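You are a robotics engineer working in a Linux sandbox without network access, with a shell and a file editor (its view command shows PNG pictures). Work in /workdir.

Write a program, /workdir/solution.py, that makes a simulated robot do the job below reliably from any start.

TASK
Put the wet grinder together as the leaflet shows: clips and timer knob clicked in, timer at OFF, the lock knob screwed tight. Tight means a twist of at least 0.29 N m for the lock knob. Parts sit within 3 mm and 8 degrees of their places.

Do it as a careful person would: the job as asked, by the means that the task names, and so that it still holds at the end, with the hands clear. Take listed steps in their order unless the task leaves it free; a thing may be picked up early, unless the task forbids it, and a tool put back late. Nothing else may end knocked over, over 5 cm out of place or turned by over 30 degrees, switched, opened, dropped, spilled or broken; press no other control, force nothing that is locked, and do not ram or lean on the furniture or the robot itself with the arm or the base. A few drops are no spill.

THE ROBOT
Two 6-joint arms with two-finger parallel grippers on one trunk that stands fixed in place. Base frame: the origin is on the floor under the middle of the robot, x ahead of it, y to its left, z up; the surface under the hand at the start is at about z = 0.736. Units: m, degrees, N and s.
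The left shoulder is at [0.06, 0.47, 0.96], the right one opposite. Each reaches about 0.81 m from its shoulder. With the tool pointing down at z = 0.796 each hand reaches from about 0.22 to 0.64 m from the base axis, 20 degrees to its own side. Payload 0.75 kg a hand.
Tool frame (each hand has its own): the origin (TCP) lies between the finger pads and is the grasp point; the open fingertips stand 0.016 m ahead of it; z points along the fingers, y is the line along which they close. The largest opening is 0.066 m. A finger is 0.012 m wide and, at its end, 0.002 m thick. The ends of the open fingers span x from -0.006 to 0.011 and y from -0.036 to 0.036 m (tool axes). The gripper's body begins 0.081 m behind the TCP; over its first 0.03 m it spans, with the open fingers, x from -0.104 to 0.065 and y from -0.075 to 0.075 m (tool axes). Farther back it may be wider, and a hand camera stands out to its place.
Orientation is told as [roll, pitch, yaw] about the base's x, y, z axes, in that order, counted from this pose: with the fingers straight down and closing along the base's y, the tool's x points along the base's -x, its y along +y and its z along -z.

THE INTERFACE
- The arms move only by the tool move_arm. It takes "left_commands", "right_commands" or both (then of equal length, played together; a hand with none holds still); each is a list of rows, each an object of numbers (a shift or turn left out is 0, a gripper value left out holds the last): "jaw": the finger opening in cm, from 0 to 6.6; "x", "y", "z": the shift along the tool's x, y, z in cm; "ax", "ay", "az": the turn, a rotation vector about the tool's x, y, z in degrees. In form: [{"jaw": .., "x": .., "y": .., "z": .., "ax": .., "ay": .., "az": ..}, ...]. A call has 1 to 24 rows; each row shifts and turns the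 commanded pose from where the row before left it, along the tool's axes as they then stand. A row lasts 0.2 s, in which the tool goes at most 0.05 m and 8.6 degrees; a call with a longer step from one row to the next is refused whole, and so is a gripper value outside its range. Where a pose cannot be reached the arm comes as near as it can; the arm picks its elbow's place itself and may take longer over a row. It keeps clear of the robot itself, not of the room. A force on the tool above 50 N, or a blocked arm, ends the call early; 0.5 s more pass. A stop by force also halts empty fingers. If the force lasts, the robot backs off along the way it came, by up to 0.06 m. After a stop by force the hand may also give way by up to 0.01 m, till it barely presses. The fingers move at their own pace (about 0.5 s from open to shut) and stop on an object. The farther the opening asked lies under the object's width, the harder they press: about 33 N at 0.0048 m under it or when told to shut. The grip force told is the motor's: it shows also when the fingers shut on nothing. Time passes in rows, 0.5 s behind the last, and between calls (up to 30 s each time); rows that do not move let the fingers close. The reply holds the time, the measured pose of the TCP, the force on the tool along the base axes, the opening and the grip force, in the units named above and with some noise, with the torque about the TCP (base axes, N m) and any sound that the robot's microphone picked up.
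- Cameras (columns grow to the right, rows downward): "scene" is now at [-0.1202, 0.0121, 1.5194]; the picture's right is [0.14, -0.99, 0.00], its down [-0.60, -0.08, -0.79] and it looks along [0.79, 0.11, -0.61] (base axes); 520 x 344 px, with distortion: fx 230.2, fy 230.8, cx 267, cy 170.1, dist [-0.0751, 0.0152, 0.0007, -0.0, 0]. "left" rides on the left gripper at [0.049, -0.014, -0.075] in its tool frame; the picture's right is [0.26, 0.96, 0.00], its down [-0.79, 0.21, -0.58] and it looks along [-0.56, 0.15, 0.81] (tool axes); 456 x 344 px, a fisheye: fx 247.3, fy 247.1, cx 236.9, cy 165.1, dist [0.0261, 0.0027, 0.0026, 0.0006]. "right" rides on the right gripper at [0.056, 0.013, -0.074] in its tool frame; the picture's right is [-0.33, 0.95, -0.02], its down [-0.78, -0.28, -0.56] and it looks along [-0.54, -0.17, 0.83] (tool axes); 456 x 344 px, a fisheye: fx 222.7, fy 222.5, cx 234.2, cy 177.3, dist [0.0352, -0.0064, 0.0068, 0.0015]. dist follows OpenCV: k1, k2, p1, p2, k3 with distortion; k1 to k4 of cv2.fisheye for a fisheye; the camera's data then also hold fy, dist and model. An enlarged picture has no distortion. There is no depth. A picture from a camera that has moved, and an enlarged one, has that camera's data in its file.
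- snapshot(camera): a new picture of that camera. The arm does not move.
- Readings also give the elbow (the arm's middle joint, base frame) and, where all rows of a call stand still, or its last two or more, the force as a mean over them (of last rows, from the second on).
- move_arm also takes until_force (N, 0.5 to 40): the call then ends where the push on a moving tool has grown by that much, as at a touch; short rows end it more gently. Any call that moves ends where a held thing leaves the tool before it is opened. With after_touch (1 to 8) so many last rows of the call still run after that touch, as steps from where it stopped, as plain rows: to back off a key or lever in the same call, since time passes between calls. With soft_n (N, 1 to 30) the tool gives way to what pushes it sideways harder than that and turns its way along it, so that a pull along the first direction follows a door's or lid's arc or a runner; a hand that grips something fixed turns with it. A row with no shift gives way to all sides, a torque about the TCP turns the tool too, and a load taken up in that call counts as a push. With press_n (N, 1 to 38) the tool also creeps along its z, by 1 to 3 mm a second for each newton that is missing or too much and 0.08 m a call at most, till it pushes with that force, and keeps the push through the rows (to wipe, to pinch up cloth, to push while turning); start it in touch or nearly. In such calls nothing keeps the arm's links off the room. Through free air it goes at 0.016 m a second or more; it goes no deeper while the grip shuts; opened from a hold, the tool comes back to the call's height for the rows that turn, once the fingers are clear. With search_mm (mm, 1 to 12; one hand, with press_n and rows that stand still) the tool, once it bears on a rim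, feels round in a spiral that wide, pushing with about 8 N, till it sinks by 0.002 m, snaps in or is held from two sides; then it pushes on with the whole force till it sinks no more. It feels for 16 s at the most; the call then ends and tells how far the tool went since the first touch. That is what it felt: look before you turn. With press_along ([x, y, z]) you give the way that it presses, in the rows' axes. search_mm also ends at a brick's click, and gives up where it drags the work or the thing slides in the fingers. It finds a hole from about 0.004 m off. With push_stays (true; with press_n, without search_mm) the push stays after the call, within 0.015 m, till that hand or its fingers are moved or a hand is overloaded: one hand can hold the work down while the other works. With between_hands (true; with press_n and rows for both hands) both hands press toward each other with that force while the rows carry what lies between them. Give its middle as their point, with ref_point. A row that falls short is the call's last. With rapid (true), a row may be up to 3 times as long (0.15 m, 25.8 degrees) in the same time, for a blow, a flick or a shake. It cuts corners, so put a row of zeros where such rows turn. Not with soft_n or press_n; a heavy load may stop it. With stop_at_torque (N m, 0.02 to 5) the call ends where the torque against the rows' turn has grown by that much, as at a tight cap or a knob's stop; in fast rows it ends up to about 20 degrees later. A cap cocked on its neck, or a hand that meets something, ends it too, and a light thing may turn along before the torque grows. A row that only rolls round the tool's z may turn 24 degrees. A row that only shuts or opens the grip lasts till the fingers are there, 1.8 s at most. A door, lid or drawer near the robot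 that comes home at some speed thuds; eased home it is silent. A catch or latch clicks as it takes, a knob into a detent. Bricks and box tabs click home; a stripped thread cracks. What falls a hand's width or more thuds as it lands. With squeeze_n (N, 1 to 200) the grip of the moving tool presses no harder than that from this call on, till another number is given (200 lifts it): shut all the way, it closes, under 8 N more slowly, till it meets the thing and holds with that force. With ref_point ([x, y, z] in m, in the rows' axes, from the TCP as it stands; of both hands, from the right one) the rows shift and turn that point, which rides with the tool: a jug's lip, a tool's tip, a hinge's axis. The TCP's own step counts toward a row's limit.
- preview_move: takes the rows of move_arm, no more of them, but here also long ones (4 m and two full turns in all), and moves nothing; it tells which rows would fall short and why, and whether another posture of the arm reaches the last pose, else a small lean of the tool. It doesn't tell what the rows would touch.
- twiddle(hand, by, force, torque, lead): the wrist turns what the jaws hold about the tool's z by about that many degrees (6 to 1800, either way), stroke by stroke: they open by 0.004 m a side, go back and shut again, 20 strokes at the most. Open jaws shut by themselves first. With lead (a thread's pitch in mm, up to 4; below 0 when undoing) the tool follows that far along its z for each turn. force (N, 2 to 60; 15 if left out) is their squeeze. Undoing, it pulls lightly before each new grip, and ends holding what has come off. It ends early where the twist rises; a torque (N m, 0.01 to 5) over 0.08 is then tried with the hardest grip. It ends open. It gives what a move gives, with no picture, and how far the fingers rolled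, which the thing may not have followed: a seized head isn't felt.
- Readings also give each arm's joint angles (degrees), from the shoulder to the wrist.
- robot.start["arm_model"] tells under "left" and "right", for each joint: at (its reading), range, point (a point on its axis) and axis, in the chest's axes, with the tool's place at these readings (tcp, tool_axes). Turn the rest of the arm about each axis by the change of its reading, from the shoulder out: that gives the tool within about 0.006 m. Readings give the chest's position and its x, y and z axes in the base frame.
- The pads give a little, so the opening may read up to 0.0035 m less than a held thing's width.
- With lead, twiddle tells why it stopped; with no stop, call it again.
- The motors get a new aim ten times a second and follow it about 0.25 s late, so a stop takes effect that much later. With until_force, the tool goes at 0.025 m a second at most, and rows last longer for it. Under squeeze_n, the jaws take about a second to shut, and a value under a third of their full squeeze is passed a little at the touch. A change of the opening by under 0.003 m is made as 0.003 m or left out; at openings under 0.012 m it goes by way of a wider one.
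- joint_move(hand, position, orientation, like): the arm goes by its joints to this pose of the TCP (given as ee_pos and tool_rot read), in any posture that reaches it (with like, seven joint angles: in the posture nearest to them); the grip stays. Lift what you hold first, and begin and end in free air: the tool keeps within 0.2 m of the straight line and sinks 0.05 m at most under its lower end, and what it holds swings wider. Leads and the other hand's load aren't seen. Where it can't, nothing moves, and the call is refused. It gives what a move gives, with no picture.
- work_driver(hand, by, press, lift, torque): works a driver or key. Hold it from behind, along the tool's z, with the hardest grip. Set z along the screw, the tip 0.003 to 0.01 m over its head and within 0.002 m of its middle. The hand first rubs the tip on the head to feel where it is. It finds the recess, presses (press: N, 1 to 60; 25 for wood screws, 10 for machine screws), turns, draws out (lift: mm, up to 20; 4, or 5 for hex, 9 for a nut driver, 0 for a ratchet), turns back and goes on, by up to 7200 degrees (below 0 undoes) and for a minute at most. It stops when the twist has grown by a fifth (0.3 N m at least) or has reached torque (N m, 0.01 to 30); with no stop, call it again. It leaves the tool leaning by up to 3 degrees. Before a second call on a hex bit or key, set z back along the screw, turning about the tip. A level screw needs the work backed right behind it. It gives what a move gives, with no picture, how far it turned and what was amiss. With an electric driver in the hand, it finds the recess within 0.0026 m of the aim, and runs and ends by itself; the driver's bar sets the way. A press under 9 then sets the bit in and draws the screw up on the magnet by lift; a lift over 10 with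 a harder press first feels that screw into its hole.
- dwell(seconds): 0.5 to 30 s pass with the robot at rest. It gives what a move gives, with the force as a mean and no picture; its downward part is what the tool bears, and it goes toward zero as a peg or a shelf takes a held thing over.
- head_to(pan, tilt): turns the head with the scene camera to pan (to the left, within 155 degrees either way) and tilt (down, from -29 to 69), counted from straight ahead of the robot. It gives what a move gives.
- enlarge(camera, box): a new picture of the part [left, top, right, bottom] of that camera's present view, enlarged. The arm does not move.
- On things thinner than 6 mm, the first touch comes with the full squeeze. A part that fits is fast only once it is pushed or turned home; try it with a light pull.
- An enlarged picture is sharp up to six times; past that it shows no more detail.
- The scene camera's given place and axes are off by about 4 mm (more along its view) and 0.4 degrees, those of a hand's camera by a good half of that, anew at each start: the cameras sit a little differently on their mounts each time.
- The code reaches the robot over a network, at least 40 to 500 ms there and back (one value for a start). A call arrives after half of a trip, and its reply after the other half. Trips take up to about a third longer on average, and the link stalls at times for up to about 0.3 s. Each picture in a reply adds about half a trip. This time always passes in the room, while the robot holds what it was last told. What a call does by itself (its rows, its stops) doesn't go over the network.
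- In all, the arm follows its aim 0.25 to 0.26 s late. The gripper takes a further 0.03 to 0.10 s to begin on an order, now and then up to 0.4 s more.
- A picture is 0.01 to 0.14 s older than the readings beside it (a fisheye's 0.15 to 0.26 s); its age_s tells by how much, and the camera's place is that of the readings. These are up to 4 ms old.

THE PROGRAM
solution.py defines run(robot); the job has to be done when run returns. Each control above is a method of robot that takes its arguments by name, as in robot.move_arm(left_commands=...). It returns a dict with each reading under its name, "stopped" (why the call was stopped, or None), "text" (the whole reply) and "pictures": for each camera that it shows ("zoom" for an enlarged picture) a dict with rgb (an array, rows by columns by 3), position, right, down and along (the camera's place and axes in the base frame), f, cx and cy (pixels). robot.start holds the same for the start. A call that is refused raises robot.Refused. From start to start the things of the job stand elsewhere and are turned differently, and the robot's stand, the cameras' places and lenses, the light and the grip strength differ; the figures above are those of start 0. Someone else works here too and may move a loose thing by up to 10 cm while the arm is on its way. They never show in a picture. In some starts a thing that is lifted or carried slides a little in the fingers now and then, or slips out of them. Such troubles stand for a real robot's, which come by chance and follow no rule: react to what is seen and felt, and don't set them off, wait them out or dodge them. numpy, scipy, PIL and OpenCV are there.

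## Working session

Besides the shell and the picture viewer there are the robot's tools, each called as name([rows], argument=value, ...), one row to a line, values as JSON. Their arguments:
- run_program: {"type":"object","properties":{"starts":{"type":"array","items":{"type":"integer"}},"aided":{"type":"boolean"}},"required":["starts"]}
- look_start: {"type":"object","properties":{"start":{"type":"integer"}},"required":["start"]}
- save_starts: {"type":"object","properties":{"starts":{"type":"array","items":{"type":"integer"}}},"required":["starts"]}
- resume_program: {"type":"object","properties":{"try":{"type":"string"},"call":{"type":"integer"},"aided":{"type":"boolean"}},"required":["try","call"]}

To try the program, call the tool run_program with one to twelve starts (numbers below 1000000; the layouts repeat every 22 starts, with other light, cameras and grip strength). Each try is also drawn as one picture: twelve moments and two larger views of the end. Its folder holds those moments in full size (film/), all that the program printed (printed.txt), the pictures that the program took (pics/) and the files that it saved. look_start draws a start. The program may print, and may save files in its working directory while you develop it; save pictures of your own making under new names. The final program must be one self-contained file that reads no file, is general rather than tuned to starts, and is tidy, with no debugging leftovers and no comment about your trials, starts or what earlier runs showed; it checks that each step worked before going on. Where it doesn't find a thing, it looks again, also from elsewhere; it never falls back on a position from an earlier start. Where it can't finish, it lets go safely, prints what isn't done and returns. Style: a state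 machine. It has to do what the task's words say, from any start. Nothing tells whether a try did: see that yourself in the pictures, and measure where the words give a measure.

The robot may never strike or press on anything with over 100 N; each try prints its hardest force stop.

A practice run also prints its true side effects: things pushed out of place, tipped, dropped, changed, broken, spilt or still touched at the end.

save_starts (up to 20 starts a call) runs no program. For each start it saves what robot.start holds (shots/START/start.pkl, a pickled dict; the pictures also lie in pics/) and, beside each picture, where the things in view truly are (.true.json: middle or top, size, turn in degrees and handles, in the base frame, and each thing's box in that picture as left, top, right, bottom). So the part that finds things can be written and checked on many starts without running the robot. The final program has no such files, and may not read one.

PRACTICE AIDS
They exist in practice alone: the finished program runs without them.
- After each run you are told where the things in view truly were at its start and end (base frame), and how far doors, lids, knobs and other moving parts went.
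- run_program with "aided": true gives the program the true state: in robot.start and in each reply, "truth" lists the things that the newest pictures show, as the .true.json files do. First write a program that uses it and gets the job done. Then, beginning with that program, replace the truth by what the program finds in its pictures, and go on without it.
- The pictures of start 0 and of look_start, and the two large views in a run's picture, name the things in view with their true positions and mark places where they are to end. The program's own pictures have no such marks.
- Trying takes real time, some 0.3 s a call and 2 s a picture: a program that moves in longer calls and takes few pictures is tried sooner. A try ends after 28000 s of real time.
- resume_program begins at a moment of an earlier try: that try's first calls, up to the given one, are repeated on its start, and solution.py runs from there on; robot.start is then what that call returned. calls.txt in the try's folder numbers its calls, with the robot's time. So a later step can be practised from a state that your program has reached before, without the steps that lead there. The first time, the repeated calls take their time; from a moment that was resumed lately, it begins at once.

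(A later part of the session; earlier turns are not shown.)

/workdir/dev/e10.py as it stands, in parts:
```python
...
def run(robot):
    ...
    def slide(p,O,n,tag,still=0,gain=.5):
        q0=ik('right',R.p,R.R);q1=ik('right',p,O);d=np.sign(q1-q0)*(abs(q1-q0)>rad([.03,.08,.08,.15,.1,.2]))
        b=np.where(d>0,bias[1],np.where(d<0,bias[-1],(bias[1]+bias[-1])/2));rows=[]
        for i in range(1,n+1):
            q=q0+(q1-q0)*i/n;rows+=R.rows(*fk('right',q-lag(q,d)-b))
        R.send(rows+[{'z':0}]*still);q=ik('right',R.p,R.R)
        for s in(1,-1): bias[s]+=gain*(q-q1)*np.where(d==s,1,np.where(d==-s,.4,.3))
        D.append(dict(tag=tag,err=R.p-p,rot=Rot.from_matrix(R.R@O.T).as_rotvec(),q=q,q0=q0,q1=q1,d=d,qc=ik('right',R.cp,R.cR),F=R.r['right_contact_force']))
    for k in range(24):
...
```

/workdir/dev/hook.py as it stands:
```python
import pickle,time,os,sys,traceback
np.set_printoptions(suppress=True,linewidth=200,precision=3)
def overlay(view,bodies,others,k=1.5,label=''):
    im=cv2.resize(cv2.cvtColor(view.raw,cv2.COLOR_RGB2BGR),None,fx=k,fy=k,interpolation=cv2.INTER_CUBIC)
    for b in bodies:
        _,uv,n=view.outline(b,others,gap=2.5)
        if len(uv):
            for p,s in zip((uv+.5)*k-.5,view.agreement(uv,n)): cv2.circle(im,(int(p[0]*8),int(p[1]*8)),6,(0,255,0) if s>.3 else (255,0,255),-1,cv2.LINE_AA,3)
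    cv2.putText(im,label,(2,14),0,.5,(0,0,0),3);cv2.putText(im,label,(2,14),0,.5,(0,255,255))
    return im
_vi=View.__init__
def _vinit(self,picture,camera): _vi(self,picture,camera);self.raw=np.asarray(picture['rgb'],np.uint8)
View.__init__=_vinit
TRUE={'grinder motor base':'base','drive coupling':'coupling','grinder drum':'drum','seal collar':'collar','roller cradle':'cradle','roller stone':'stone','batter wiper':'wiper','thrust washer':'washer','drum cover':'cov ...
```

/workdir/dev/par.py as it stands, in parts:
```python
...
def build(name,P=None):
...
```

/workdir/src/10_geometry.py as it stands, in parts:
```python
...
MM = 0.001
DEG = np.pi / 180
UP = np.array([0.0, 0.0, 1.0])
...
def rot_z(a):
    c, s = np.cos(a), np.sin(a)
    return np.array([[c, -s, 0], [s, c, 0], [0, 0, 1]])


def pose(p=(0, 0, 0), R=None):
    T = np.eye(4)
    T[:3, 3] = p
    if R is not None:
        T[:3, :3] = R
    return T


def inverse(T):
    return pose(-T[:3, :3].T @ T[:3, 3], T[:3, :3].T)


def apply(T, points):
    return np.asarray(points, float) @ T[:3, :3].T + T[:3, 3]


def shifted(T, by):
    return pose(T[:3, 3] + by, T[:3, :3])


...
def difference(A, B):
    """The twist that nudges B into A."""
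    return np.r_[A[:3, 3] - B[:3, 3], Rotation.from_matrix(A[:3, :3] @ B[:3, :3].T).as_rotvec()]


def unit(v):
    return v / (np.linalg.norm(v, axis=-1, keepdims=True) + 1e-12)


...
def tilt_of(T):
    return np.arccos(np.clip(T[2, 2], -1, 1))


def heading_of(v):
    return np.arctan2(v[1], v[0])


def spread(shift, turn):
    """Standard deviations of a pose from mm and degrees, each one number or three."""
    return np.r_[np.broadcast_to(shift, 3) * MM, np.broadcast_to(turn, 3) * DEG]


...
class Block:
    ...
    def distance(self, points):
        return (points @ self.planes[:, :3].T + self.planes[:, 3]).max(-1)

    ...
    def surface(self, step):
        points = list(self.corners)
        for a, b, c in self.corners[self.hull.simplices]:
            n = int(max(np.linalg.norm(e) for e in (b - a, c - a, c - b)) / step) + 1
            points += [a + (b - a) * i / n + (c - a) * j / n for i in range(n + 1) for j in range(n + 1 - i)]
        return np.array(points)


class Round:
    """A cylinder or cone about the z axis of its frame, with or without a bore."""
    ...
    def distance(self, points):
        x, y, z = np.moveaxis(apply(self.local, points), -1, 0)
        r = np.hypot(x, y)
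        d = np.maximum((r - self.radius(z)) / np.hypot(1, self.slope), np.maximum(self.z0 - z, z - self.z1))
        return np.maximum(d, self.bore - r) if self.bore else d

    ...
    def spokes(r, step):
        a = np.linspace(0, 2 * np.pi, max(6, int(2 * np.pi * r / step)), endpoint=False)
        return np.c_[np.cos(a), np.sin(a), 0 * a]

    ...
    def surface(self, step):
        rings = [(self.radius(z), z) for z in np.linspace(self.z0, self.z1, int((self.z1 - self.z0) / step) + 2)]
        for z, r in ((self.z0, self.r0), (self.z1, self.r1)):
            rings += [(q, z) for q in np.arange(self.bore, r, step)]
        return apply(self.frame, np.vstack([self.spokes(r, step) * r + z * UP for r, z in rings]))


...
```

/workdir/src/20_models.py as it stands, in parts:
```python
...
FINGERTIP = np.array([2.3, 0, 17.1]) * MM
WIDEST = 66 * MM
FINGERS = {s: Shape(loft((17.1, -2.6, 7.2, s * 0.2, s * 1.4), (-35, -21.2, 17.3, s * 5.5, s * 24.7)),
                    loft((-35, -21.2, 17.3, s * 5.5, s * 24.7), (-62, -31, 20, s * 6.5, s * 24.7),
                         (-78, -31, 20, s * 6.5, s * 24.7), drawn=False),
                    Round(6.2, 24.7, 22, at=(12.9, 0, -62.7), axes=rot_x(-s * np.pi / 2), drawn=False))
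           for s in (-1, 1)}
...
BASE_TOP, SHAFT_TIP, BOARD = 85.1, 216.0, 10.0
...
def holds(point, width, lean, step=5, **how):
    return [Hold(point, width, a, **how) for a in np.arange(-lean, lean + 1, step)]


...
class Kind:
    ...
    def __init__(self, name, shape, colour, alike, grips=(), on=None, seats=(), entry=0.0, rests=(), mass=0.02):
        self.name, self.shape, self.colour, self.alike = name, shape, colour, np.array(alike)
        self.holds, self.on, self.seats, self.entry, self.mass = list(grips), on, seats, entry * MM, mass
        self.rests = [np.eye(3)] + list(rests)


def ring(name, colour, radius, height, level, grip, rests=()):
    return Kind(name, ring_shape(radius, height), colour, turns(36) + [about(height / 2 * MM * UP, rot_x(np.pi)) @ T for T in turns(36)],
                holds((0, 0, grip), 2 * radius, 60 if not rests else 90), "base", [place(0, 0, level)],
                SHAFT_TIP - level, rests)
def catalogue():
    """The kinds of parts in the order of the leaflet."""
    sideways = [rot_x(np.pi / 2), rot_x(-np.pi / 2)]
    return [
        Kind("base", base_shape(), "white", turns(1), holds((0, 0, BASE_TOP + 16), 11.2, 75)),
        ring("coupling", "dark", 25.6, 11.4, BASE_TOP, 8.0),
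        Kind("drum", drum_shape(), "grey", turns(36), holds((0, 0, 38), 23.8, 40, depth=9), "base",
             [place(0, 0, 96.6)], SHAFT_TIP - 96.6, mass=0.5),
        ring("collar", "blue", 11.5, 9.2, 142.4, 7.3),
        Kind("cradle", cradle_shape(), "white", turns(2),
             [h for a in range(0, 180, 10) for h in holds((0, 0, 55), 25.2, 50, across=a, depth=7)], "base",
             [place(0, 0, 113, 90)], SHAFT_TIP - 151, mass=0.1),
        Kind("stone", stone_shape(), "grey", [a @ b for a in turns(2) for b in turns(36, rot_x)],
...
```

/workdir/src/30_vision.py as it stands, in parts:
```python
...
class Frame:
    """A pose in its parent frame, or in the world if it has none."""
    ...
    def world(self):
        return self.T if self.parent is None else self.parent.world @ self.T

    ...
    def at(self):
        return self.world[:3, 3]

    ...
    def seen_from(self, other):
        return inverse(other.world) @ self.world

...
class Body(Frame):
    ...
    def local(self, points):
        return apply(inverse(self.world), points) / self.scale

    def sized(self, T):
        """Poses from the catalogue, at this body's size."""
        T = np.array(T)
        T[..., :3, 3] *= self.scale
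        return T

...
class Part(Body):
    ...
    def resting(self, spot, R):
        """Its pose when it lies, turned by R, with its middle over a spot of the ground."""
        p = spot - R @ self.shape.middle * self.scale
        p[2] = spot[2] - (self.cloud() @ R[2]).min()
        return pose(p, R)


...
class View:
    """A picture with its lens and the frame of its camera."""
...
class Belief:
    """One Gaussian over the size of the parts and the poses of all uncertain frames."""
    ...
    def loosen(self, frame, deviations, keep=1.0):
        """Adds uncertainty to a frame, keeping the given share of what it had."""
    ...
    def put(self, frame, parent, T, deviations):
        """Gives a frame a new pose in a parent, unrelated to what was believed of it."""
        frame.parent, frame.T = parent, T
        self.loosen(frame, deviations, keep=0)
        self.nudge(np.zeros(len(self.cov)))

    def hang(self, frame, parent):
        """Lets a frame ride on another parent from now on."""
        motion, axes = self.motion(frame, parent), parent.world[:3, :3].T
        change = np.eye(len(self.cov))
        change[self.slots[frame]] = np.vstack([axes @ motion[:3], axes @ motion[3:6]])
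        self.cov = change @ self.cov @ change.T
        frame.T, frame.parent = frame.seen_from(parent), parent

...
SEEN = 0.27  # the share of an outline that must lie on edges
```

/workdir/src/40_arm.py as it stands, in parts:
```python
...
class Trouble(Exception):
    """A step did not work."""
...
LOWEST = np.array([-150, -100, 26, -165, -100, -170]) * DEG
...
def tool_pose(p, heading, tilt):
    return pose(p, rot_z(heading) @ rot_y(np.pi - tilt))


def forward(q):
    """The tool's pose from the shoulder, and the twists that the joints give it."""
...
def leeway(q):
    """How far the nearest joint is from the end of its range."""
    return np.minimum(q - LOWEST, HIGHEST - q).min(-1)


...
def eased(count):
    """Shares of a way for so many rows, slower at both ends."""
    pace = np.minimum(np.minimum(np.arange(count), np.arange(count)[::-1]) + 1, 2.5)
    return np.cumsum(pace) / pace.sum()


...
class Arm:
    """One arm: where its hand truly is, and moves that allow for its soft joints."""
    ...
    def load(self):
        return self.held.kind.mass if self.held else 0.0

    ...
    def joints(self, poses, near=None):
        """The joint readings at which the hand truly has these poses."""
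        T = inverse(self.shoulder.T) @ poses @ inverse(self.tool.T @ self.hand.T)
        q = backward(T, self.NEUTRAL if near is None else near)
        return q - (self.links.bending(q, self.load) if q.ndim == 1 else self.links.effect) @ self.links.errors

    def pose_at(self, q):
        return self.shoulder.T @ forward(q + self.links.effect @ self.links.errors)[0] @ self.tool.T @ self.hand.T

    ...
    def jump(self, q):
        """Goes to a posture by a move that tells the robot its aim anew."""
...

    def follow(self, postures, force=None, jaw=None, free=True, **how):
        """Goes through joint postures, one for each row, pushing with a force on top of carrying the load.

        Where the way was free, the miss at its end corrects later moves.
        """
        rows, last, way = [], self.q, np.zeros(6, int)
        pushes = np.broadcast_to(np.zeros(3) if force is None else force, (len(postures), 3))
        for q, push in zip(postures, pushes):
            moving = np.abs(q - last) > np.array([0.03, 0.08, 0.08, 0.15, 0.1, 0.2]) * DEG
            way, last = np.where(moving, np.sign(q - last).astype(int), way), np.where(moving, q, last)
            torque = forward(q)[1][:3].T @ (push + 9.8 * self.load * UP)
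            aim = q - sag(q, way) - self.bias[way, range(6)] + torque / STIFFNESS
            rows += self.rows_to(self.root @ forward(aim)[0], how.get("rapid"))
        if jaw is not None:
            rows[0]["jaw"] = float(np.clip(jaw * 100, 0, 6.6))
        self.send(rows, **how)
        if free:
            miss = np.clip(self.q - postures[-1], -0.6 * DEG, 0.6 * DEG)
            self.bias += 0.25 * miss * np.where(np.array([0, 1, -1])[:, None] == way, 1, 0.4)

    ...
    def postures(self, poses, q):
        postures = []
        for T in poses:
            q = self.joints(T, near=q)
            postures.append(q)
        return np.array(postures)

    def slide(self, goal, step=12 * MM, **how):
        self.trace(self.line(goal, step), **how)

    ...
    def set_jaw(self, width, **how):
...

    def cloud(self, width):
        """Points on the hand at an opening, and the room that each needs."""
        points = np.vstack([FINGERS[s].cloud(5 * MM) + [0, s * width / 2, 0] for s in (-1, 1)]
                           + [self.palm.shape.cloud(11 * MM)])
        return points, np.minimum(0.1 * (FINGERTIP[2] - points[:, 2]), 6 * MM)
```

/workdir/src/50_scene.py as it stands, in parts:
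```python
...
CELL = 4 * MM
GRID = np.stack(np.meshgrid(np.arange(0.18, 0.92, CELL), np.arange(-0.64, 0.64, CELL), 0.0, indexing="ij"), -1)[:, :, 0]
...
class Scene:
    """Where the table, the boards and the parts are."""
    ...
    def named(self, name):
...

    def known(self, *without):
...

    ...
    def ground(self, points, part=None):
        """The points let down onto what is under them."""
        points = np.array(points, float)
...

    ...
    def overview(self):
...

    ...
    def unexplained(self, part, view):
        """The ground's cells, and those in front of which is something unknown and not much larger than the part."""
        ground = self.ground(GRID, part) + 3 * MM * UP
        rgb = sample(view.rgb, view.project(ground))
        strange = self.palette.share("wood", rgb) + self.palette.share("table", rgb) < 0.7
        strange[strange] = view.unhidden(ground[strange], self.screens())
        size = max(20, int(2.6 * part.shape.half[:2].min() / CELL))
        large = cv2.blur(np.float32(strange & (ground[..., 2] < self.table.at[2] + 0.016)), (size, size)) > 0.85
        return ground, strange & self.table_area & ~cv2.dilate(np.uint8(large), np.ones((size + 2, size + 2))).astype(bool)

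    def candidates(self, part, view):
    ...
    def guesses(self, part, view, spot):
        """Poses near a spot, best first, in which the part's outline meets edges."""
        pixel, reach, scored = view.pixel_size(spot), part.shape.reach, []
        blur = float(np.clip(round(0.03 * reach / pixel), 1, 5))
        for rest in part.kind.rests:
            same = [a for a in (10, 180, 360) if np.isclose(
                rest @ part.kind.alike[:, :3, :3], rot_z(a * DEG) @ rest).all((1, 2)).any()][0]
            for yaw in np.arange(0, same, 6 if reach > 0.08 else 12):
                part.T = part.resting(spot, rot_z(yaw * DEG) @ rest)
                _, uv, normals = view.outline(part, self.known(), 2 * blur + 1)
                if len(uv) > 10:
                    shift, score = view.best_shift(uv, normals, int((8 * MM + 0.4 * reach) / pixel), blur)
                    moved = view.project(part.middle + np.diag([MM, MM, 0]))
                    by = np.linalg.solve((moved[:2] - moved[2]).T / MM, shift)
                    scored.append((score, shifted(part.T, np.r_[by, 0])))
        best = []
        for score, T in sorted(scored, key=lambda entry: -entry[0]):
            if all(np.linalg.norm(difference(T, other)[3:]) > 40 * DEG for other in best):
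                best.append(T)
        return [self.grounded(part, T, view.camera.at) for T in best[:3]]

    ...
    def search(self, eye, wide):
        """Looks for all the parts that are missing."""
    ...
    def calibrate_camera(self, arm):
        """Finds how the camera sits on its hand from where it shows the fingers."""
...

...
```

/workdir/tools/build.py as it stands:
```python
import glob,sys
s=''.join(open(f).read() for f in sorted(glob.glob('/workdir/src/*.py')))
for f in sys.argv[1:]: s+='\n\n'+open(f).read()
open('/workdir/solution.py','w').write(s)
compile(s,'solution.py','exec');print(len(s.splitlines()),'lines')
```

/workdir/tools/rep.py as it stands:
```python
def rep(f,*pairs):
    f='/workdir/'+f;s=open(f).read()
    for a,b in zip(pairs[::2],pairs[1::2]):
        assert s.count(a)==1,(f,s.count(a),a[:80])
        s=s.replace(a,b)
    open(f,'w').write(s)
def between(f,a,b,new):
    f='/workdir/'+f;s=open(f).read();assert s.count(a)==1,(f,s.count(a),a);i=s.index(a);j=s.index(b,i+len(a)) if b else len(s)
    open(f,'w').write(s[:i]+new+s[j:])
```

```bash
cd /workdir
PYTHONPATH=tools python - <<'E'
from rep import *
rep('src/50_scene.py','''        size = max(20, int(2.6 * part.shape.half[:2].min() / CELL))
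        large = cv2.blur(np.float32(strange & (ground[..., 2] < self.table.at[2] + 0.016)), (size, size)) > 0.85
        return ground, strange & self.table_area & ~cv2.dilate(np.uint8(large), np.ones((size + 2, size + 2))).astype(bool)
''','''        if part.shape.reach < 0.12:
            large = cv2.blur(np.float32(strange & (ground[..., 2] < self.table.at[2] + 0.02)), (20, 20)) > 0.85
            strange &= cv2.dilate(np.uint8(large), np.ones((23, 23))) == 0
        return ground, strange & self.table_area
''')
rep('src/40_arm.py','np.minimum(0.1 * (FINGERTIP[2] - points[:, 2]), 6 * MM)','np.minimum(MM + 0.1 * (FINGERTIP[2] - points[:, 2]), 7 * MM)')
E
cat > src/60_planner.py <<'E'


# ---------------------------------------------------------------- planning holds and ways

PICK_GAP, RELEASE_GAP = 14 * MM, 7 * MM  # how much wider than a part the fingers open
HOVER = 35 * MM


def distances(points, obstacles, limit):
    low, high = (f(points.reshape(-1, 3), axis=0) for f in (np.min, np.max))
    near = [body for body in obstacles
            if np.linalg.norm(body.middle - np.clip(body.middle, low, high)) < 1.1 * body.shape.reach + limit]
    return np.min([np.full(points.shape[:-1], limit)] + [body.distance(points, limit) for body in near], axis=0)


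def strain(arm, poses):
    """How awkward hand poses are for an arm; infinite where it does not reach them."""
    q = arm.joints(poses)
    _, _, elbow, roll, pitch, spin = np.moveaxis(np.abs(q) / DEG, -1, 0)
    cost = (0.5 * (np.maximum(40 - elbow, 0) / 12) ** 2 + 0.2 * (roll / 70) ** 2
            + 0.2 * (np.maximum(20 - pitch, 0) / 20) ** 2 + 0.25 * (spin / 140) ** 4)
    return np.where(leeway(q) > 1.5 * DEG, cost, np.inf)


def crowding(arm, T, opening, obstacles):
    """How tight it is around the hand in a pose; infinite where it would touch something."""
    points, need = arm.cloud(min(opening, WIDEST))
    for some in (slice(None, None, 12), slice(None)):
        room = (distances(apply(T, points[some]), obstacles, 15 * MM) / need[some]).min()
        if room < 0.6:
            return np.inf
    return 1.5 * max(2 - room, 0) ** 3


class Options:
    """The poses in which a hand can hold a part that stands somewhere, by hold and by like turn of the part."""

    def __init__(self, arm, part, where, grips, widths, extra, rise, obstacles):
        self.arm, self.widths, self.obstacles = arm, widths, obstacles
        self.poses = (where @ part.sized(part.kind.alike))[None] @ grips[:, None]
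        slant = self.poses[..., 2, 1]
        self.cost = np.where((self.poses[..., 2, 2] < 0.05) & (np.abs(slant) < 0.6), extra[:, None] + (slant / 0.3) ** 2, np.inf)
        fair = np.isfinite(self.cost)
        self.cost[fair] += strain(arm, self.poses[fair]) + strain(arm, pose(rise * UP) @ self.poses[fair])
        self.checked = np.isinf(self.cost)

    def best(self, hold=None):
        """The cost, the hold and the pose of the best option; the room is checked only as far as is needed."""
        while True:
            h = self.cost.min(1).argmin() if hold is None else hold
            index = h, self.cost[h].argmin()
            if self.checked[index]:
                return self.cost[index], h, self.poses[index]
            self.cost[index] += crowding(self.arm, self.poses[index], self.widths[h], self.obstacles)
            self.checked[index] = True

    def by_hold(self):
        return np.array([self.best(h)[0] for h in range(len(self.cost))])


class Plan:
    """Which arm takes a part in which hold, and where it sets it down on the way, if it has to."""

    def __init__(self, cost, arm, part, hold, hand, stopover=None):
        self.cost, self.arm, self.part, self.stopover = cost, arm, part, stopover
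        self.width = part.kind.holds[hold].width * part.scale
        self.grip = inverse(part.world) @ hand


class Planner:
    def __init__(self, scene):
        self.scene = scene
        self.uneven = []  # places on the boards where nothing should be set down

    def rise(self, part):
        """How high over its seat a part is free to move sideways."""
        bottom = apply(part.seat.world, part.cloud())[:, 2].min()
        rim = self.scene.drum.point(self.scene.drum.shape.top * UP)[2] if "cradle" in (part.name, part.kind.on) else 0
        return max(part.kind.entry * part.scale, rim - bottom) + 10 * MM

    def options(self, arm, part, where, gap, rise, extra):
        grips = part.sized([hold.T for hold in part.kind.holds])
        grips[:, :3, 3] += (part.scale - 1) * grips[:, :3, :3] @ FINGERTIP
        widths = [hold.width * part.scale + gap for hold in part.kind.holds]
        return Options(arm, part, where, grips, widths, extra, rise, self.scene.obstacles(part))

    def plan(self, part):
        """The easiest way to bring a part to its seat, or None."""
        arms, own = self.scene.arms, np.array([hold.cost for hold in part.kind.holds])
        take = {arm: self.options(arm, part, part.world, PICK_GAP, HOVER, 0 * own) for arm in arms}
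        seat = {arm: self.options(arm, part, part.seat.world, RELEASE_GAP, self.rise(part), own).by_hold() for arm in arms}
        plans = []
        for arm in arms:
            costs = take[arm].by_hold() + seat[arm]
            plans.append(Plan(costs.min(), arm, part, *take[arm].best(costs.argmin())[1:]))
        best, detour = min(plans, key=lambda plan: plan.cost), 5.0
        if best.cost > detour + min(costs.min() for costs in seat.values()):
            legs = []
            for extra, where in self.stopovers(part):
                down = [self.options(arm, part, where, RELEASE_GAP, HOVER, take[arm].cost.min(1) + extra + detour)
                        for arm in arms if np.isfinite(take[arm].cost).any()]
                up = [self.options(arm, part, where, PICK_GAP, HOVER, seat[arm]) for arm in arms if np.isfinite(seat[arm]).any()]
                legs += [(a.cost.min() + b.cost.min(), a, b, where) for a in down for b in up
                         if a.cost.min() + b.cost.min() < best.cost]
            for bound, down, up, where in sorted(legs, key=lambda leg: leg[0]):
                if bound > best.cost - 0.5:
                    break
                if down.cost.min() + up.best()[0] < best.cost and down.best()[0] + up.best()[0] < best.cost:
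                    best = Plan(down.best()[0] + up.best()[0], down.arm, part, *take[down.arm].best(down.best()[1])[1:], where)
        return best if np.isfinite(best.cost) else None

    def stopovers(self, part):
        """Free places on the boards and along the rim of the base where a part can lie for a new hold, with a cost."""
        scene, base = self.scene, self.scene.base
        radius = np.linalg.norm(part.shape.half[:2])
        top = base.shape.solids[0].corners
        middle, half = (top.max(0) + top.min(0)) / 2, np.ptp(top, axis=0) / 2 - radius - 10 * MM
        rim = [middle + half * (x, y, 0) for s in (-1, 1) for t in np.linspace(-0.85, 0.85, 7) for x, y in ((s, t), (t, s))]
        spots = scene.ground(np.vstack([base.point(rim), GRID[::8, ::8].reshape(-1, 3)]), part)
        around = scene.ground(spots[:, None] + (radius + 4 * MM) * Round.spokes(1, 0.7), part)
        free = distances(spots + 8 * MM * UP, scene.known(part, base), 0.1) > radius + 8 * MM
        free &= (np.ptp(around[..., 2], axis=1) < MM) & (spots[:, 2] > scene.table.at[2] + MM)
        for point in self.uneven + [base.at]:
            free &= np.linalg.norm((spots - point)[:, :2], axis=1) > radius + 0.06
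        far = np.max([np.linalg.norm((spots - arm.root[:3, 3])[:, :2], axis=1) for arm in scene.arms], axis=0)
        on_base = np.arange(len(spots)) < len(rim)
        chosen = np.flatnonzero(free)[np.argsort((far - on_base)[free])][:(free & on_base).sum() + 16]
        rest = part.kind.rests[1 if part.name == "clip" else 0]
        return [(1.0 * (on_base[k] and part.name == "stone"), part.resting(spots[k], rot_z(yaw * DEG) @ rest))
                for k in chosen for yaw in np.arange(0, part.kind.period(rest), 20)]

    def placing(self, arm, part, where, rise):
        """The best pose of the hand for setting down the part as it now holds it."""
        options = Options(arm, part, where, arm.hand.seen_from(part)[None], [arm.width + RELEASE_GAP], np.zeros(1), rise,
                          self.scene.obstacles(part))
        reachable = options.poses[0, options.cost[0].argmin()], options.cost.min()
        cost, _, T = options.best()
        if np.isinf(reachable[1]):
            raise Trouble(f"the {part.name} cannot be set down as it lies in the hand")
        return T if np.isfinite(cost) else reachable[0]

    # ways through free air

    @staticmethod
    def ladder(arm, q, ceiling):
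        """Postures that raise the hand step by step, drawing it in where the arm does not reach."""
        rungs, T = [q], arm.pose_at(q)
        while T[2, 3] < ceiling:
            T = shifted(T, 15 * MM * UP)
            for _ in range(12):
                if arm.joints(T, rungs[-1])[2] > min(LOWEST[2] + DEG, q[2]):
                    break
                T = shifted(T, -3 * MM * rot_z(q[0])[:, 0])
            if leeway(arm.joints(T, rungs[-1])) < -2 * DEG:
                break
            rungs.append(arm.joints(T, rungs[-1]))
        return np.array(rungs)

    @staticmethod
    def paced(corners, pace):
        """Postures, one for each row, along a line of postures."""
        corners = np.vstack([np.linspace(a, b, int(np.abs(b - a).max() / 0.1) + 2)[:-1]
                             for a, b in zip(corners, corners[1:])] + [corners[-1:]])
        poses = [forward(q)[0] for q in corners]
        steps = np.array([difference(b, a) for a, b in zip(poses, poses[1:])])
        rows = np.max([np.linalg.norm(steps[:, :3], axis=1) / 0.042, np.linalg.norm(steps[:, 3:], axis=1) / (7.8 * DEG),
                       np.abs(np.diff(corners, axis=0)).max(1) / (14 * DEG)], axis=0) / pace
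        way = np.r_[0, np.cumsum(rows + 1e-6)]
        return np.array([np.interp(eased(int(way[-1]) + 3) * way[-1], way, joint) for joint in corners.T]).T

    def route(self, arm, goal):
        """Postures that lead the hand, with what it holds, over everything to a pose."""
        points, obstacles = arm.cloud(WIDEST if arm.held is None else arm.width)[0][::3], self.scene.obstacles(arm.held)
        if arm.held:
            points = np.vstack([points, apply(arm.held.seen_from(arm.hand), arm.held.cloud())])
        if leeway(arm.joints(goal)) < -2 * DEG:
            raise Trouble(f"the {arm.side} arm does not reach that far")
        ladders = [self.ladder(arm, q, self.scene.table.at[2] + 0.36) for q in (arm.q, arm.joints(goal))]
        heights = [np.array([arm.pose_at(q)[2, 3] for q in ladder]) for ladder in ladders]
        best = (-np.inf, 0, 0)
        for level in np.arange(min(h[0] for h in heights), max(h[-1] for h in heights) + 0.02, 0.02):
            i, j = (min((h < level).sum(), len(h) - 1) for h in heights)
            a, b = ladders[0][i], ladders[1][j]
            room = min(distances(apply(arm.pose_at(q), points), obstacles, 20 * MM).min()
                       for q in np.linspace(a, b, int(np.abs((b - a) * [3, 3, 2, 1, 1, 0.5]).max() / 0.1) + 2))
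            best = max(best, (room - 0.01 * level, i, j))
            if room >= min(16 * MM, 0.1 * np.abs(b - a).max()):
                break
        _, i, j = best
        return self.paced(np.vstack([ladders[0][:i + 1], ladders[1][j::-1]]), 0.6 if arm.load > 0.2 else 1.0)
E
PYTHONPATH=tools python - <<'E'
from rep import *
rep('src/50_scene.py','''            same = [a for a in (10, 180, 360) if np.isclose(
                rest @ part.kind.alike[:, :3, :3], rot_z(a * DEG) @ rest).all((1, 2)).any()][0]
            for yaw in np.arange(0, same, 6''','''            for yaw in np.arange(0, part.kind.period(rest), 6''')
rep('src/20_models.py','''        self.rests = [np.eye(3)] + list(rests)
''','''        self.rests = [np.eye(3)] + list(rests)

    def period(self, rest):
        """The turn about the vertical, in degrees, after which it lies as before."""
        return next(a for a in (10, 180, 360) if np.isclose(rest @ self.alike[:, :3, :3], rot_z(a * DEG) @ rest).all((1, 2)).any())
''')
E
cat > src/70_job.py <<'E'


# ---------------------------------------------------------------- the job

def note(*words):
    pass


class Job:
    """A state machine: each state is a method that does one step, checks it and returns the next state."""

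    def __init__(self, robot):
        self.robot = robot
        self.belief = Belief()
        self.arms = [Arm(robot, side, self.belief) for side in ("left", "right")]
        self.scene = Scene(robot, self.belief, self.arms)
        self.planner = Planner(self.scene)
        self.todo = self.scene.parts[1:]
        self.arm = self.plan = None
        self.setbacks = 0

    @property
    def part(self):
        return self.todo[0]

    def run(self, state=None):
        state = state or self.survey
        while state:
            try:
                state = self.step(state)
            except (Trouble, self.robot.Refused) as trouble:
                print(trouble)
                self.setbacks += 1
                state = self.recover if self.setbacks < 3 else None

    def step(self, state):
        return state()

    # moves and looks that several states use

    @staticmethod
    def home(arm):
        return tool_pose((0.25, arm.sign * 0.44, 1.08), 0, 0)

    def use(self, arm):
        """Only one arm is over the table at a time."""
        if self.arm not in (None, arm):
            self.travel(self.home(self.arm))
            self.arm.jump(self.arm.joints(self.home(self.arm)))
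        self.arm = arm

    def travel(self, goal, jaw=None):
        way = self.planner.route(self.arm, goal)
        self.arm.follow(np.vstack([way, way[-1:]]), jaw=jaw, jaw_row=len(way) // 2)

    def look(self, *lead):
        """Looks from the working hand; tells whether the given parts, as far as they show, are where they were expected."""
        matches = self.scene.look(self.arm)
        return all(matches[part].score > SEEN for part in lead if part in matches)

    def viewpoint(self, target, distance, turn=0, tilt=5, spin=0):
        """The hand's pose from which its camera looks at a target."""
        camera = self.arm.camera.T
        R = tool_pose(target, heading_of(target - self.arm.root[:3, 3]) + turn * DEG, tilt * DEG)[:3, :3] @ rot_z(spin * DEG)
        return pose(target - R @ (camera[:3, 3] + distance * camera[:3, 2]), R)

    def miss(self, goal):
        """Where the fingertips are against where a pose would have them."""
        return apply(self.arm.hand.world, FINGERTIP) - apply(goal, FINGERTIP)

    def settle(self, goal, tolerance=1.3 * MM, tries=3):
        for _ in range(tries):
            if np.linalg.norm(self.miss(goal) * [1, 1, 0.7]) < tolerance and np.linalg.norm(
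                    difference(goal, self.arm.hand.world)[3:]) < DEG:
                return
            self.arm.slide(goal)

    def close_on(self, part, grip, width):
        """Comes down on a part from above, after a last look, and shuts the fingers on it."""
        arm = self.arm
        self.travel(shifted(part.world @ grip, HOVER * UP), jaw=width + PICK_GAP)
        self.belief.loosen(part, spread((1, 1, 0.2), (0.2, 0.2, 2)))
        if not self.look(part):
            part.found = False
            raise Trouble(f"the {part.name} is not where it was")
        goal = part.world @ grip
        self.settle(shifted(goal, HOVER * UP), 4 * MM, 1)
        arm.slide(shifted(goal, 0.5 * MM * UP))
        self.settle(goal, 1.6 * MM, 2)
        note("at grip", self.miss(goal) / MM)
        if np.linalg.norm(self.miss(goal)) > 4.5 * MM:
            part.found = False
            raise Trouble(f"the fingers did not get round the {part.name}")
        arm.set_jaw(0)
        note("width", arm.width / MM, width / MM)
        if not -5 * MM < arm.width - width < 3 * MM:
            part.found = False
            raise Trouble(f"the fingers did not close on the {part.name}")

    def check_held(self):
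        if abs(self.arm.width - self.plan.width) > 6 * MM:
            self.arm.held, self.part.found = None, False
            raise Trouble(f"the {self.part.name} has slipped out of the fingers")

    def look_at_held(self):
        self.check_held()
        self.belief.loosen(self.arm.grip, spread((1.2, 0.2, 1.2), (1, 4, 1)))
        if not self.look(self.part):
            self.belief.loosen(self.arm.grip, spread((5, 0.3, 5), (4, 15, 4)))
            if not self.look(self.part):
                raise Trouble(f"the {self.part.name} does not lie well in the fingers")

    def placing(self, where):
        """The hand's pose, with the least turn from its present one, that brings the held part to a pose."""
        poses = where @ self.part.sized(self.part.kind.alike) @ self.arm.hand.seen_from(self.part)
        return poses[np.argmax((poses[:, :3, :3] * self.arm.hand.world[:3, :3]).sum((1, 2)))]

    def let_go(self, parent):
        arm, part = self.arm, self.arm.held
        self.belief.hang(part, parent)
        self.belief.loosen(part, spread(1.5, 3))
        arm.held = None
        arm.follow(arm.q[None], jaw=self.plan.width + RELEASE_GAP, free=False)

    # states

    def survey(self):
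        for arm in self.arms:
            self.scene.calibrate_camera(arm)
            arm.jump(arm.joints(self.home(arm)))
        self.scene.survey()
        self.planner.uneven = [stone.at for stone in self.scene.named("stone")]
        return self.calibrate

    def calibrate(self):
        """Learns how each hand truly stands against its readings from looks at the things on the table."""
        scene = self.scene
        for arm in self.arms:
            self.use(arm)
            near = np.mean([p.at for p in scene.known(scene.base) if arm.sign * (p.at - scene.base.at)[1] > 0], axis=0)
            top = scene.base.point(BASE_TOP * MM * UP)
            for view in ((near, 0.33, 0, -10, 0), (near, 0.3, 50, 20, 70), (near, 0.3, -50, 20, -70), (top, 0.32, 0, 10, 0)):
                goal = self.viewpoint(*view)
                if leeway(arm.joints(goal)) > 0:
                    self.travel(goal)
                    self.look()
        return self.pull_base

    def base_shift(self):
        """The straight shift that brings the base nearest to the arms and keeps it on the table and off other things."""
        scene, base = self.scene, self.scene.base
        outline = base.point(base.shape.solids[1].surface(0.02))
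        outline = outline[outline[:, 2] < base.at[2] + 2 * MM]
        outline = outline[base.shape.solids[1].distance(base.local(outline + 0.02 * UP)) > -MM]
        outline = np.vstack([outline + z * UP for z in (0.005, 0.015, 0.04)])
        shifts = np.array([(x, y, 0) for x in np.arange(0, -0.2, -0.005) for y in np.arange(-0.06, 0.061, 0.005)])
        others = scene.known(base) + scene.boards
        need = min(8 * MM, distances(outline, others, 0.01).min())
        moved = outline + shifts[:, None]
        free = distances(moved, others, 0.01).min(1) >= need
        free &= (moved[..., 0] - np.polyval(scene.front, moved[..., 1])).min(1) > 3 * MM
        left, right = (np.linalg.norm((base.at + shifts - arm.root[:3, 3])[:, :2], axis=1) for arm in self.arms)
        cost = np.maximum(right, 0.53) + 0.4 * np.maximum(left, 0.53) + 0.1 * np.linalg.norm(shifts, axis=1)
        for shift in shifts[free][np.argsort(cost[free])]:
            if distances(outline + np.linspace(0, shift, 12)[:, None], others, 0.01).min() >= need - MM:
                return shift
        return np.zeros(3)

    def pull_base(self):
        """Draws the base by its shaft toward the table's edge, where the hands can reach down into the drum."""
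        base, shift = self.scene.base, self.base_shift()
        note("shift", shift)
        if np.linalg.norm(shift) < 15 * MM:
            return self.choose
        own = np.array([hold.cost for hold in base.kind.holds])
        choices = []
        for arm in self.arms:
            options = self.planner.options(arm, base, base.world, 2 * PICK_GAP, HOVER, own + 0.3 * (arm is not self.arm))
            options.obstacles = self.scene.obstacles()
            choices.append(Plan(options.best()[0], arm, base, *options.best()[1:]))
        plan = min(choices, key=lambda choice: choice.cost)
        self.use(plan.arm)
        arm = self.arm
        self.close_on(base, plan.grip, plan.width)
        for _ in range(5):
            shift = self.base_shift()
            length = np.linalg.norm(shift)
            if length < 8 * MM:
                break
            before = apply(arm.hand.world, FINGERTIP)
            goal = shifted(arm.hand.world, shift * min(1, 0.07 / length))
            goal[2, 3] = (base.world @ plan.grip)[2, 3]
            arm.slide(goal, 9 * MM, force=7 * unit(shift), free=False)
            arm.follow(np.array([arm.q] * 2), free=False)
            base.T = shifted(base.T, (apply(arm.hand.world, FINGERTIP) - before) * [1, 1, 0])
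            self.belief.loosen(base, spread((3, 3, 0), (0, 0, 3)))
            self.look(base)
            note("pulled", shift, apply(arm.hand.world, FINGERTIP) - before, arm.width)
            if arm.width < plan.width - 5 * MM:
                break
        arm.set_jaw(plan.width + 2 * PICK_GAP)
        self.belief.loosen(base, spread((0.5, 0.5, 0), (0, 0, 0.3)))
        arm.slide(shifted(arm.hand.world, 0.02 * UP - 0.07 * arm.hand.world[:3, 2]), 25 * MM)
        self.look(base)
        return self.choose

    def choose(self):
        """Plans the next part of the leaflet."""
        if not self.todo:
            return self.finish
        part = self.part
        if not part.found:
            return self.find
        holder = self.scene.named(part.kind.on)[0]
        taken = [other.seat.T for other in self.scene.named(part.name) if other not in self.todo]
        plans = []
        for T in part.sized(part.kind.seats):
            if not any(np.allclose(T, other, atol=0.01) for other in taken):
                part.seat = Frame(T, holder)
                plans.append((self.planner.plan(part), part.seat))
        self.plan, part.seat = min(plans, key=lambda entry: entry[0].cost if entry[0] else np.inf)
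        if self.plan is None:
            raise Trouble(f"no hold brings the {part.name} to its place")
        note("plan", part.name, self.plan.arm.side, self.plan.cost, tilt_of(self.plan.grip) / DEG, self.plan.stopover is not None)
        return self.pick

    def find(self):
        self.use(None)
        self.scene.search(self.scene.head, self.scene.overview())
        if not self.part.found:
            raise Trouble(f"the {self.part.name} is not to be seen")
        return self.choose

    def pick(self):
        plan, part = self.plan, self.part
        self.use(plan.arm)
        arm = self.arm
        self.close_on(part, plan.grip, plan.width)
        slid = (part.seen_from(arm.hand) @ plan.grip)[:3] @ np.r_[FINGERTIP, 1] - FINGERTIP
        self.belief.put(arm.grip, arm.hand, pose(FINGERTIP), spread((1, 0.4, 1), (1.5, 2, 1.5)))
        self.belief.put(part, arm.grip, pose(slid * [1, 0, 1] - FINGERTIP) @ inverse(plan.grip), spread(0, 0))
        arm.held = part
        arm.slide(shifted(arm.hand.world, HOVER * UP))
        self.check_held()
        return self.carry if plan.stopover is None else self.set_aside

    def set_aside(self):
        """Lays the part down where it can be taken in a better hold or by the other hand."""
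        arm, part, where = self.arm, self.part, self.plan.stopover
        self.travel(shifted(self.planner.placing(arm, part, where, HOVER), 20 * MM * UP))
        self.look_at_held()
        arm.slide(shifted(self.placing(where), -MM * UP), 7 * MM, free=False)
        self.let_go(self.scene.table)
        arm.slide(shifted(arm.hand.world, HOVER * UP))
        part.found = self.look(part)
        return self.choose

    def carry(self):
        part = self.part
        rise = self.planner.rise(part)
        self.travel(shifted(self.planner.placing(self.arm, part, part.seat.world, rise), rise * UP))
        return self.align

    def align(self):
        """Brings the held part exactly over its seat."""
        part = self.part
        above = (part.kind.entry * part.scale + 7 * MM) * UP
        self.belief.loosen(self.scene.base, spread((0.3, 0.3, 0.1), (0, 0, 0.2)))
        for _ in range(4):
            self.look_at_held()
            goal = shifted(self.placing(part.seat.world), above)
            twist = difference(goal, self.arm.hand.world)
            note("align", twist / spread(1, 1), difference(self.arm.grip.T, pose(FINGERTIP)) / spread(1, 1))
            if (np.abs(twist) < spread((3, 3, 12), 2)).all():
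                break
            self.arm.slide(goal)
        self.settle(goal, MM)
        return self.insert

    def insert(self):
        arm, part = self.arm, self.part
        goal = self.placing(part.seat.world)
        entry = part.kind.entry * part.scale
        for height in [h for h in (entry - 6 * MM, entry - 24 * MM) if h > 4 * MM] + [-2 * MM]:
            arm.slide(shifted(goal, height * UP), 8 * MM, free=False)
            note("insert", height / MM, self.miss(goal) / MM, arm.reply[arm.side + "_contact_force"])
            if self.miss(goal)[2] > height + 7 * MM:
                arm.slide(shifted(goal, (entry + 7 * MM) * UP), free=False)
                self.setbacks += 1
                if self.setbacks > 3:
                    raise Trouble(f"the {part.name} does not go into its place")
                return self.align
        return self.release

    def release(self):
        arm, part = self.arm, self.part
        self.let_go(part.seat.parent)
        arm.slide(shifted(arm.hand.world, HOVER * UP))
        seen = self.look(part)
        errors = [difference(part.T @ T, part.seat.T) for T in part.sized(part.kind.alike)]
        error = min(errors, key=lambda twist: np.linalg.norm(twist[3:]))
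        note("seated", part.name, seen, error / spread(1, 1))
        self.todo.pop(0)
        self.setbacks = 0
        return self.choose

    def recover(self):
        arm = self.arm
        if arm and not arm.held:
            arm.set_jaw(min(arm.width + 0.02, WIDEST))
            self.use(None)
        return self.choose if not (arm and arm.held) else None

    def finish(self):
        self.use(None)


def run(robot):
    Job(robot).run()
E
PYTHONPATH=tools python - <<'E'
from rep import *
rep('src/40_arm.py','jaw=None, free=True, **how):','jaw=None, jaw_row=0, free=True, **how):','rows[0]["jaw"]','rows[jaw_row]["jaw"]')
rep('src/20_models.py','holds((0, 0, BASE_TOP + 16), 11.2, 75))','[h for a in range(0, 360, 15) for h in holds((0, 0, BASE_TOP + 18), 11.2, 70, across=a, depth=14)])')
E
cat > dev/dbg.py <<'E'
class Proxy:
    def __init__(s,robot): s.r=robot;s.n=0;s.t=0;s.truth=None;s.log=[]
    def __getstate__(s): return dict(n=s.n,t=s.t,truth=None,log=[])
    def __setstate__(s,d): s.__dict__.update(d)
    def __getattr__(s,k):
        a=getattr(s.__dict__['r'],k)
        if k in('start','Refused'): return a
        def f(**kw):
            s.n+=1;r=a(**kw);s.t=r.get('time_s',s.t)
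            if r.get('pictures'): s.truth=r.get('truth')
            s.log.append((s.n,k,kw,{x:y for x,y in r.items() if x not in('pictures','truth')}))
            x=[l for l in r['text'].splitlines() if any(w in l.lower() for w in('sound','heard','click','thud','crack'))]
            if x: note('SOUND',x)
            return r
        return f
PX=None;LOGF=None;NP=[0];JOB=None
def note(*w):
    print('%d %.0fs'%(PX.n,PX.t),*[np.round(x,1 if np.abs(x).max()>.9 else 3).tolist() if isinstance(x,(np.ndarray,float)) else x for x in w],file=LOGF,flush=True)
_ob=Belief.observe
def _observe(self,view,bodies,others,*a,**k):
    m=_ob(self,view,bodies,others,*a,**k);p=JOB.todo[0] if JOB.todo else None
    cv2.imwrite('v%03d.jpg'%PX.n,overlay(view,list(m)+(JOB.arm.fingers if JOB.arm else []),others,label=' '*22+'%s %s'%(JOB.now,p and p.name)))
    s=' '.join('%s:%.2f/%d'%(b.name[:4],x.score,x.count) for b,x in m.items() if b in(p,JOB.scene.base,JOB.scene.cradle) or x.score<.4)
    e=''
    for b in m:
        T=[b.middle-t['centre'] for t in PX.truth or [] if TRUE.get(t['name'])==b.name]
        if T and b in(p,JOB.scene.base): e+=' %s%s'%(b.name[:4],(min(T,key=np.linalg.norm)*1000).round(1).tolist())
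    note('  look',len(m),s,e);return m
Belief.observe=_observe
class Done(Exception): pass
def _step(self,state):
    self.now=state.__name__;name=self.todo[0].name if self.todo else '-'
    note('==',self.now,name,'cpu %.0f'%time.process_time())
    class Pk(pickle.Pickler):
        def persistent_id(s,o):
            if isinstance(o,type) and globals().get(o.__name__) is o and o.__module__==Job.__module__: return o.__name__
            return SHAPES.get(id(o))
    with open('ck_%03d_%s_%s.pkl'%(PX.n,self.now,name.split()[0]),'wb') as f: Pk(f).dump(self)
    if STOP(self.now,name): raise Done
    try: return state()
    except Trouble as t: note('TROUBLE',t);raise
Job.step=_step
View.__getstate__=lambda s:{k:v for k,v in vars(s).items() if k not in('rgb','tone','fields','raw')}
KINDS=catalogue();catalogue=lambda:KINDS
SHAPES={**{id(k):('kind',i) for i,k in enumerate(KINDS)},**{id(k.shape):('shape',i) for i,k in enumerate(KINDS)},**{id(v):('finger',i) for i,v in FINGERS.items()}}
STOP=lambda state,part:False
RESUME=None;AFTER=None
def unpickle(path):
    class Up(pickle.Unpickler):
        def persistent_load(s,i): return globals()[i] if isinstance(i,str) else FINGERS[i[1]] if i[0]=='finger' else KINDS[i[1]] if i[0]=='kind' else KINDS[i[1]].shape
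    return Up(open(path,'rb')).load()
def run(robot):
    global PX,LOGF,JOB
    LOGF=open('log.txt','w')
    try:
        if RESUME and robot.start.get('time_s',1)>0:
            JOB=unpickle(RESUME);PX=JOB.robot;PX.r=robot
            AFTER(JOB) if AFTER else JOB.run(getattr(JOB,JOB.now))
        else:
            PX=Proxy(robot);JOB=Job(PX);JOB.run()
    except Done: pass
    except Exception: print(traceback.format_exc()[-900:])
    pickle.dump(PX.log,open('calls.pkl','wb'));print('left:',[p.name for p in JOB.todo][:1])
E
echo "STOP=lambda s,p:p=='clip'" > /tmp/x.py; python tools/build.py dev/hook.py dev/dbg.py /tmp/x.py
```

```text
1895 lines
```

run_program(starts=[11], aided=true)

```text
start 11: the program ran to its end; ended at 138 s after 73 calls; force stops 0; side effects: wg coupling is still touched; picture: runs/016_start11/film.png
truly, at the start (base frame, m): grinder motor base middle [0.596, -0.011, 0.853], turned -83.0 degrees; drive coupling middle [0.359, -0.193, 0.76], turned 165.0 degrees; grinder drum middle [0.48, 0.319, 0.799], turned -44.0 degrees; seal collar middle [0.349, -0.269, 0.759], turned 68.0 degrees; roller cradle middle [0.651, -0.256, 0.786], turned -149.0 degrees; roller stone middle [0.52, -0.213, 0.782], turned 90.0 degrees; batter wiper middle [0.603, -0.367, 0.776], turned -175.0 degrees; roller stone middle [0.519, -0.306, 0.782], turned 90.0 degrees; batter wiper middle [0.516, -0.383, 0.776], turned -80.0 degrees; thrust washer middle [0.374, -0.339, 0.759], turned -29.0 degrees; drum cover middle [0.725, 0.28, 0.767], turned -136.0 degrees; axle clip middle [0.45, -0.187, 0.759], turned 94.0 degrees; axle clip middle [0.416, -0.228, 0.759], turned 102.0 degrees; lock knob middle [0.354, -0.398, 0.768], turned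 -10.0 degrees; timer knob middle [0.431, -0.374, 0.766], turned 67.0 degrees; parts board middle [0.518, -0.302, 0.752], turned -90.0 degrees
truly, at the end (base frame, m): grinder motor base middle [0.478, -0.031, 0.853], turned -88.0 degrees; drive coupling middle [0.454, -0.133, 0.974], turned 98.0 degrees; grinder drum middle [0.48, 0.319, 0.799], turned -44.0 degrees; seal collar middle [0.349, -0.269, 0.759], turned 68.0 degrees; roller cradle middle [0.651, -0.256, 0.786], turned -149.0 degrees; roller stone middle [0.52, -0.213, 0.782], turned 90.0 degrees; batter wiper middle [0.603, -0.367, 0.776], turned -175.0 degrees; roller stone middle [0.519, -0.306, 0.782], turned 90.0 degrees; batter wiper middle [0.516, -0.383, 0.776], turned -80.0 degrees; thrust washer middle [0.374, -0.339, 0.759], turned -29.0 degrees; drum cover middle [0.725, 0.28, 0.767], turned -136.0 degrees; axle clip middle [0.45, -0.187, 0.759], turned 94.0 degrees; axle clip middle [0.416, -0.228, 0.759], turned 102.0 degrees; lock knob middle [0.354, -0.398, 0.768], turned -10.0 degrees; timer knob middle [0.431, -0.374, 0.766], turned 67.0 degrees; parts board middle [0.518, -0.302, 0.752], turned -90.0 degrees
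the right arm does not reach that far
left: ['coupling']
```

```bash
cd /workdir; cat $(ls -d runs/* | tail -1)/log.txt | cut -c1-200
```

```text
0 0s == survey coupling cpu 1
12 5s == calibrate coupling cpu 9
14 18s   look 3 base:0.74/31  base[-1.8, -2.2, -4.1]
16 21s   look 4 base:0.53/64 slee:-0.02/25  base[-1.9, -2.2, -2.1]
18 24s   look 3 base:0.91/25  base[-2.0, -2.0, -2.6]
20 27s   look 8 base:0.74/260 coup:0.91/54 crad:0.51/242 clip:0.26/22 slee:-0.17/15  base[-1.2, -1.1, -3.6] coup[0.6, -2.6, -1.1]
24 35s   look 13 base:0.85/73 coup:0.82/78 crad:0.61/431 slee:-0.08/21  base[-1.2, -0.8, -3.6] coup[0.4, -1.7, -0.6]
26 39s   look 15 base:0.72/86 coup:0.89/97 crad:0.48/379  base[-1.4, -1.2, -4.1] coup[-0.0, -2.0, -1.1]
28 42s   look 14 base:0.77/138 coup:0.86/11 crad:0.43/347 slee:0.39/25  base[-2.3, -1.1, -4.0] coup[-0.5, -1.3, -0.6]
30 46s   look 7 base:0.82/294 crad:0.64/508 slee:0.04/38  base[-2.1, -0.4, -3.9]
30 46s == pull_base coupling cpu 14
30 46s shift [-0.11, -0.015, 0.0]
32 50s   look 4 base:0.85/823 slee:0.17/73  base[-1.7, -0.4, -4.2]
35 54s at grip [-1.1, 0.9, -3.4]
36 55s width 11.1 11.1
39 60s   look 3 base:0.75/558 slee:0.11/35  base[-1.0, -0.7, -4.2]
39 60s pulled [-0.11, -0.01, 0.0] [-0.064, -0.015, -0.001] 0.011
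42 65s   look 3 base:0.76/548 slee:-0.21/13  base[-1.0, -0.5, -4.4]
42 65s pulled [-0.05, -0.0, 0.0] [-0.045, -0.006, -0.001] 0.011
45 70s   look 3 base:0.78/546  base[-1.0, -1.0, -4.4]
45 70s pulled [-0.01, -0.0, 0.0] [-0.009, -0.002, -0.0] 0.011
48 75s   look 5 base:0.82/537 crad:0.54/195 slee:0.04/24  base[-0.7, -0.5, -4.5]
48 75s == choose coupling cpu 22
48 75s plan coupling right 1.7 135.0 False
48 75s == pick coupling cpu 23
50 79s   look 9 base:0.68/206 coup:0.87/183 drum:0.35/11 crad:0.51/114 ston:0.36/123  base[-0.8, -0.1, -4.5] coup[-0.6, 0.1, -1.0]
51 81s at grip [1.4, 0.1, -1.0]
52 82s width 50.7 50.8
53 84s == carry coupling cpu 24
55 90s == align coupling cpu 24
56 90s   look 6 base:0.81/214 coup:0.81/182 crad:0.60/219 slee:0.13/38  base[-0.6, -0.1, -4.2] coup[0.1, 1.4, -0.9]
56 90s align [42.9, 104.2, -11.7, -5.0, 10.5, -0.3] [-1.2, 0.0, 0.8, 0.4, -0.1, -0.4]
58 94s   look 6 base:0.79/199 coup:0.81/182 crad:0.58/375 slee:0.11/38  base[-0.5, -0.2, -4.1] coup[0.4, 0.3, -0.8]
58 94s align [43.6, 104.3, -9.7, -5.1, 10.3, -0.5] [-1.4, -0.0, 1.1, 0.3, -0.2, -0.3]
60 98s   look 7 base:0.79/240 coup:0.80/182 crad:0.59/459 slee:0.08/37  base[-0.5, -0.2, -4.2] coup[1.0, 0.5, -0.9]
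60 98s align [44.0, 103.0, -9.8, -4.8, 10.0, -0.6] [-1.3, -0.0, 1.1, 0.3, -0.1, -0.5]
62 102s   look 8 base:0.78/213 coup:0.76/182 crad:0.58/488 slee:0.01/38  base[-0.5, -0.2, -4.2] coup[1.4, 0.7, -0.7]
62 102s align [44.6, 101.9, -9.1, -5.0, 10.0, -1.0] [-1.3, -0.1, 0.9, 0.3, -0.2, -0.6]
66 116s == insert coupling cpu 26
67 120s insert 123.9 [-39.2, -103.1, 129.2] [-10.5, -15.9, -3.0]
68 124s insert 105.9 [-36.2, -102.9, 111.3] [-10.2, -13.9, 0.0]
69 130s insert -2.0 [-16.3, -92.1, 7.5] [-9.8, -13.7, 3.9]
70 133s == align coupling cpu 26
71 133s   look 8 base:0.77/194 coup:0.80/182 crad:0.55/471 slee:0.02/38  base[-0.6, -0.0, -4.1] coup[1.4, -0.1, -1.3]
71 133s align [42.0, 105.4, 15.0, -3.5, 7.1, -0.0] [-1.3, -0.1, 1.2, 0.3, 0.5, -0.6]
73 137s   look 9 base:0.74/111 coup:0.81/182 crad:0.54/478 slee:-0.06/38  base[-0.5, -0.1, -4.2] coup[1.0, -0.5, -1.4]
73 137s align [45.8, 104.3, -3.0, -5.0, 8.7, -0.7] [-1.3, -0.1, 1.2, 0.4, 0.5, -0.6]
73 137s TROUBLE the right arm does not reach that far
73 137s == recover coupling cpu 27
```

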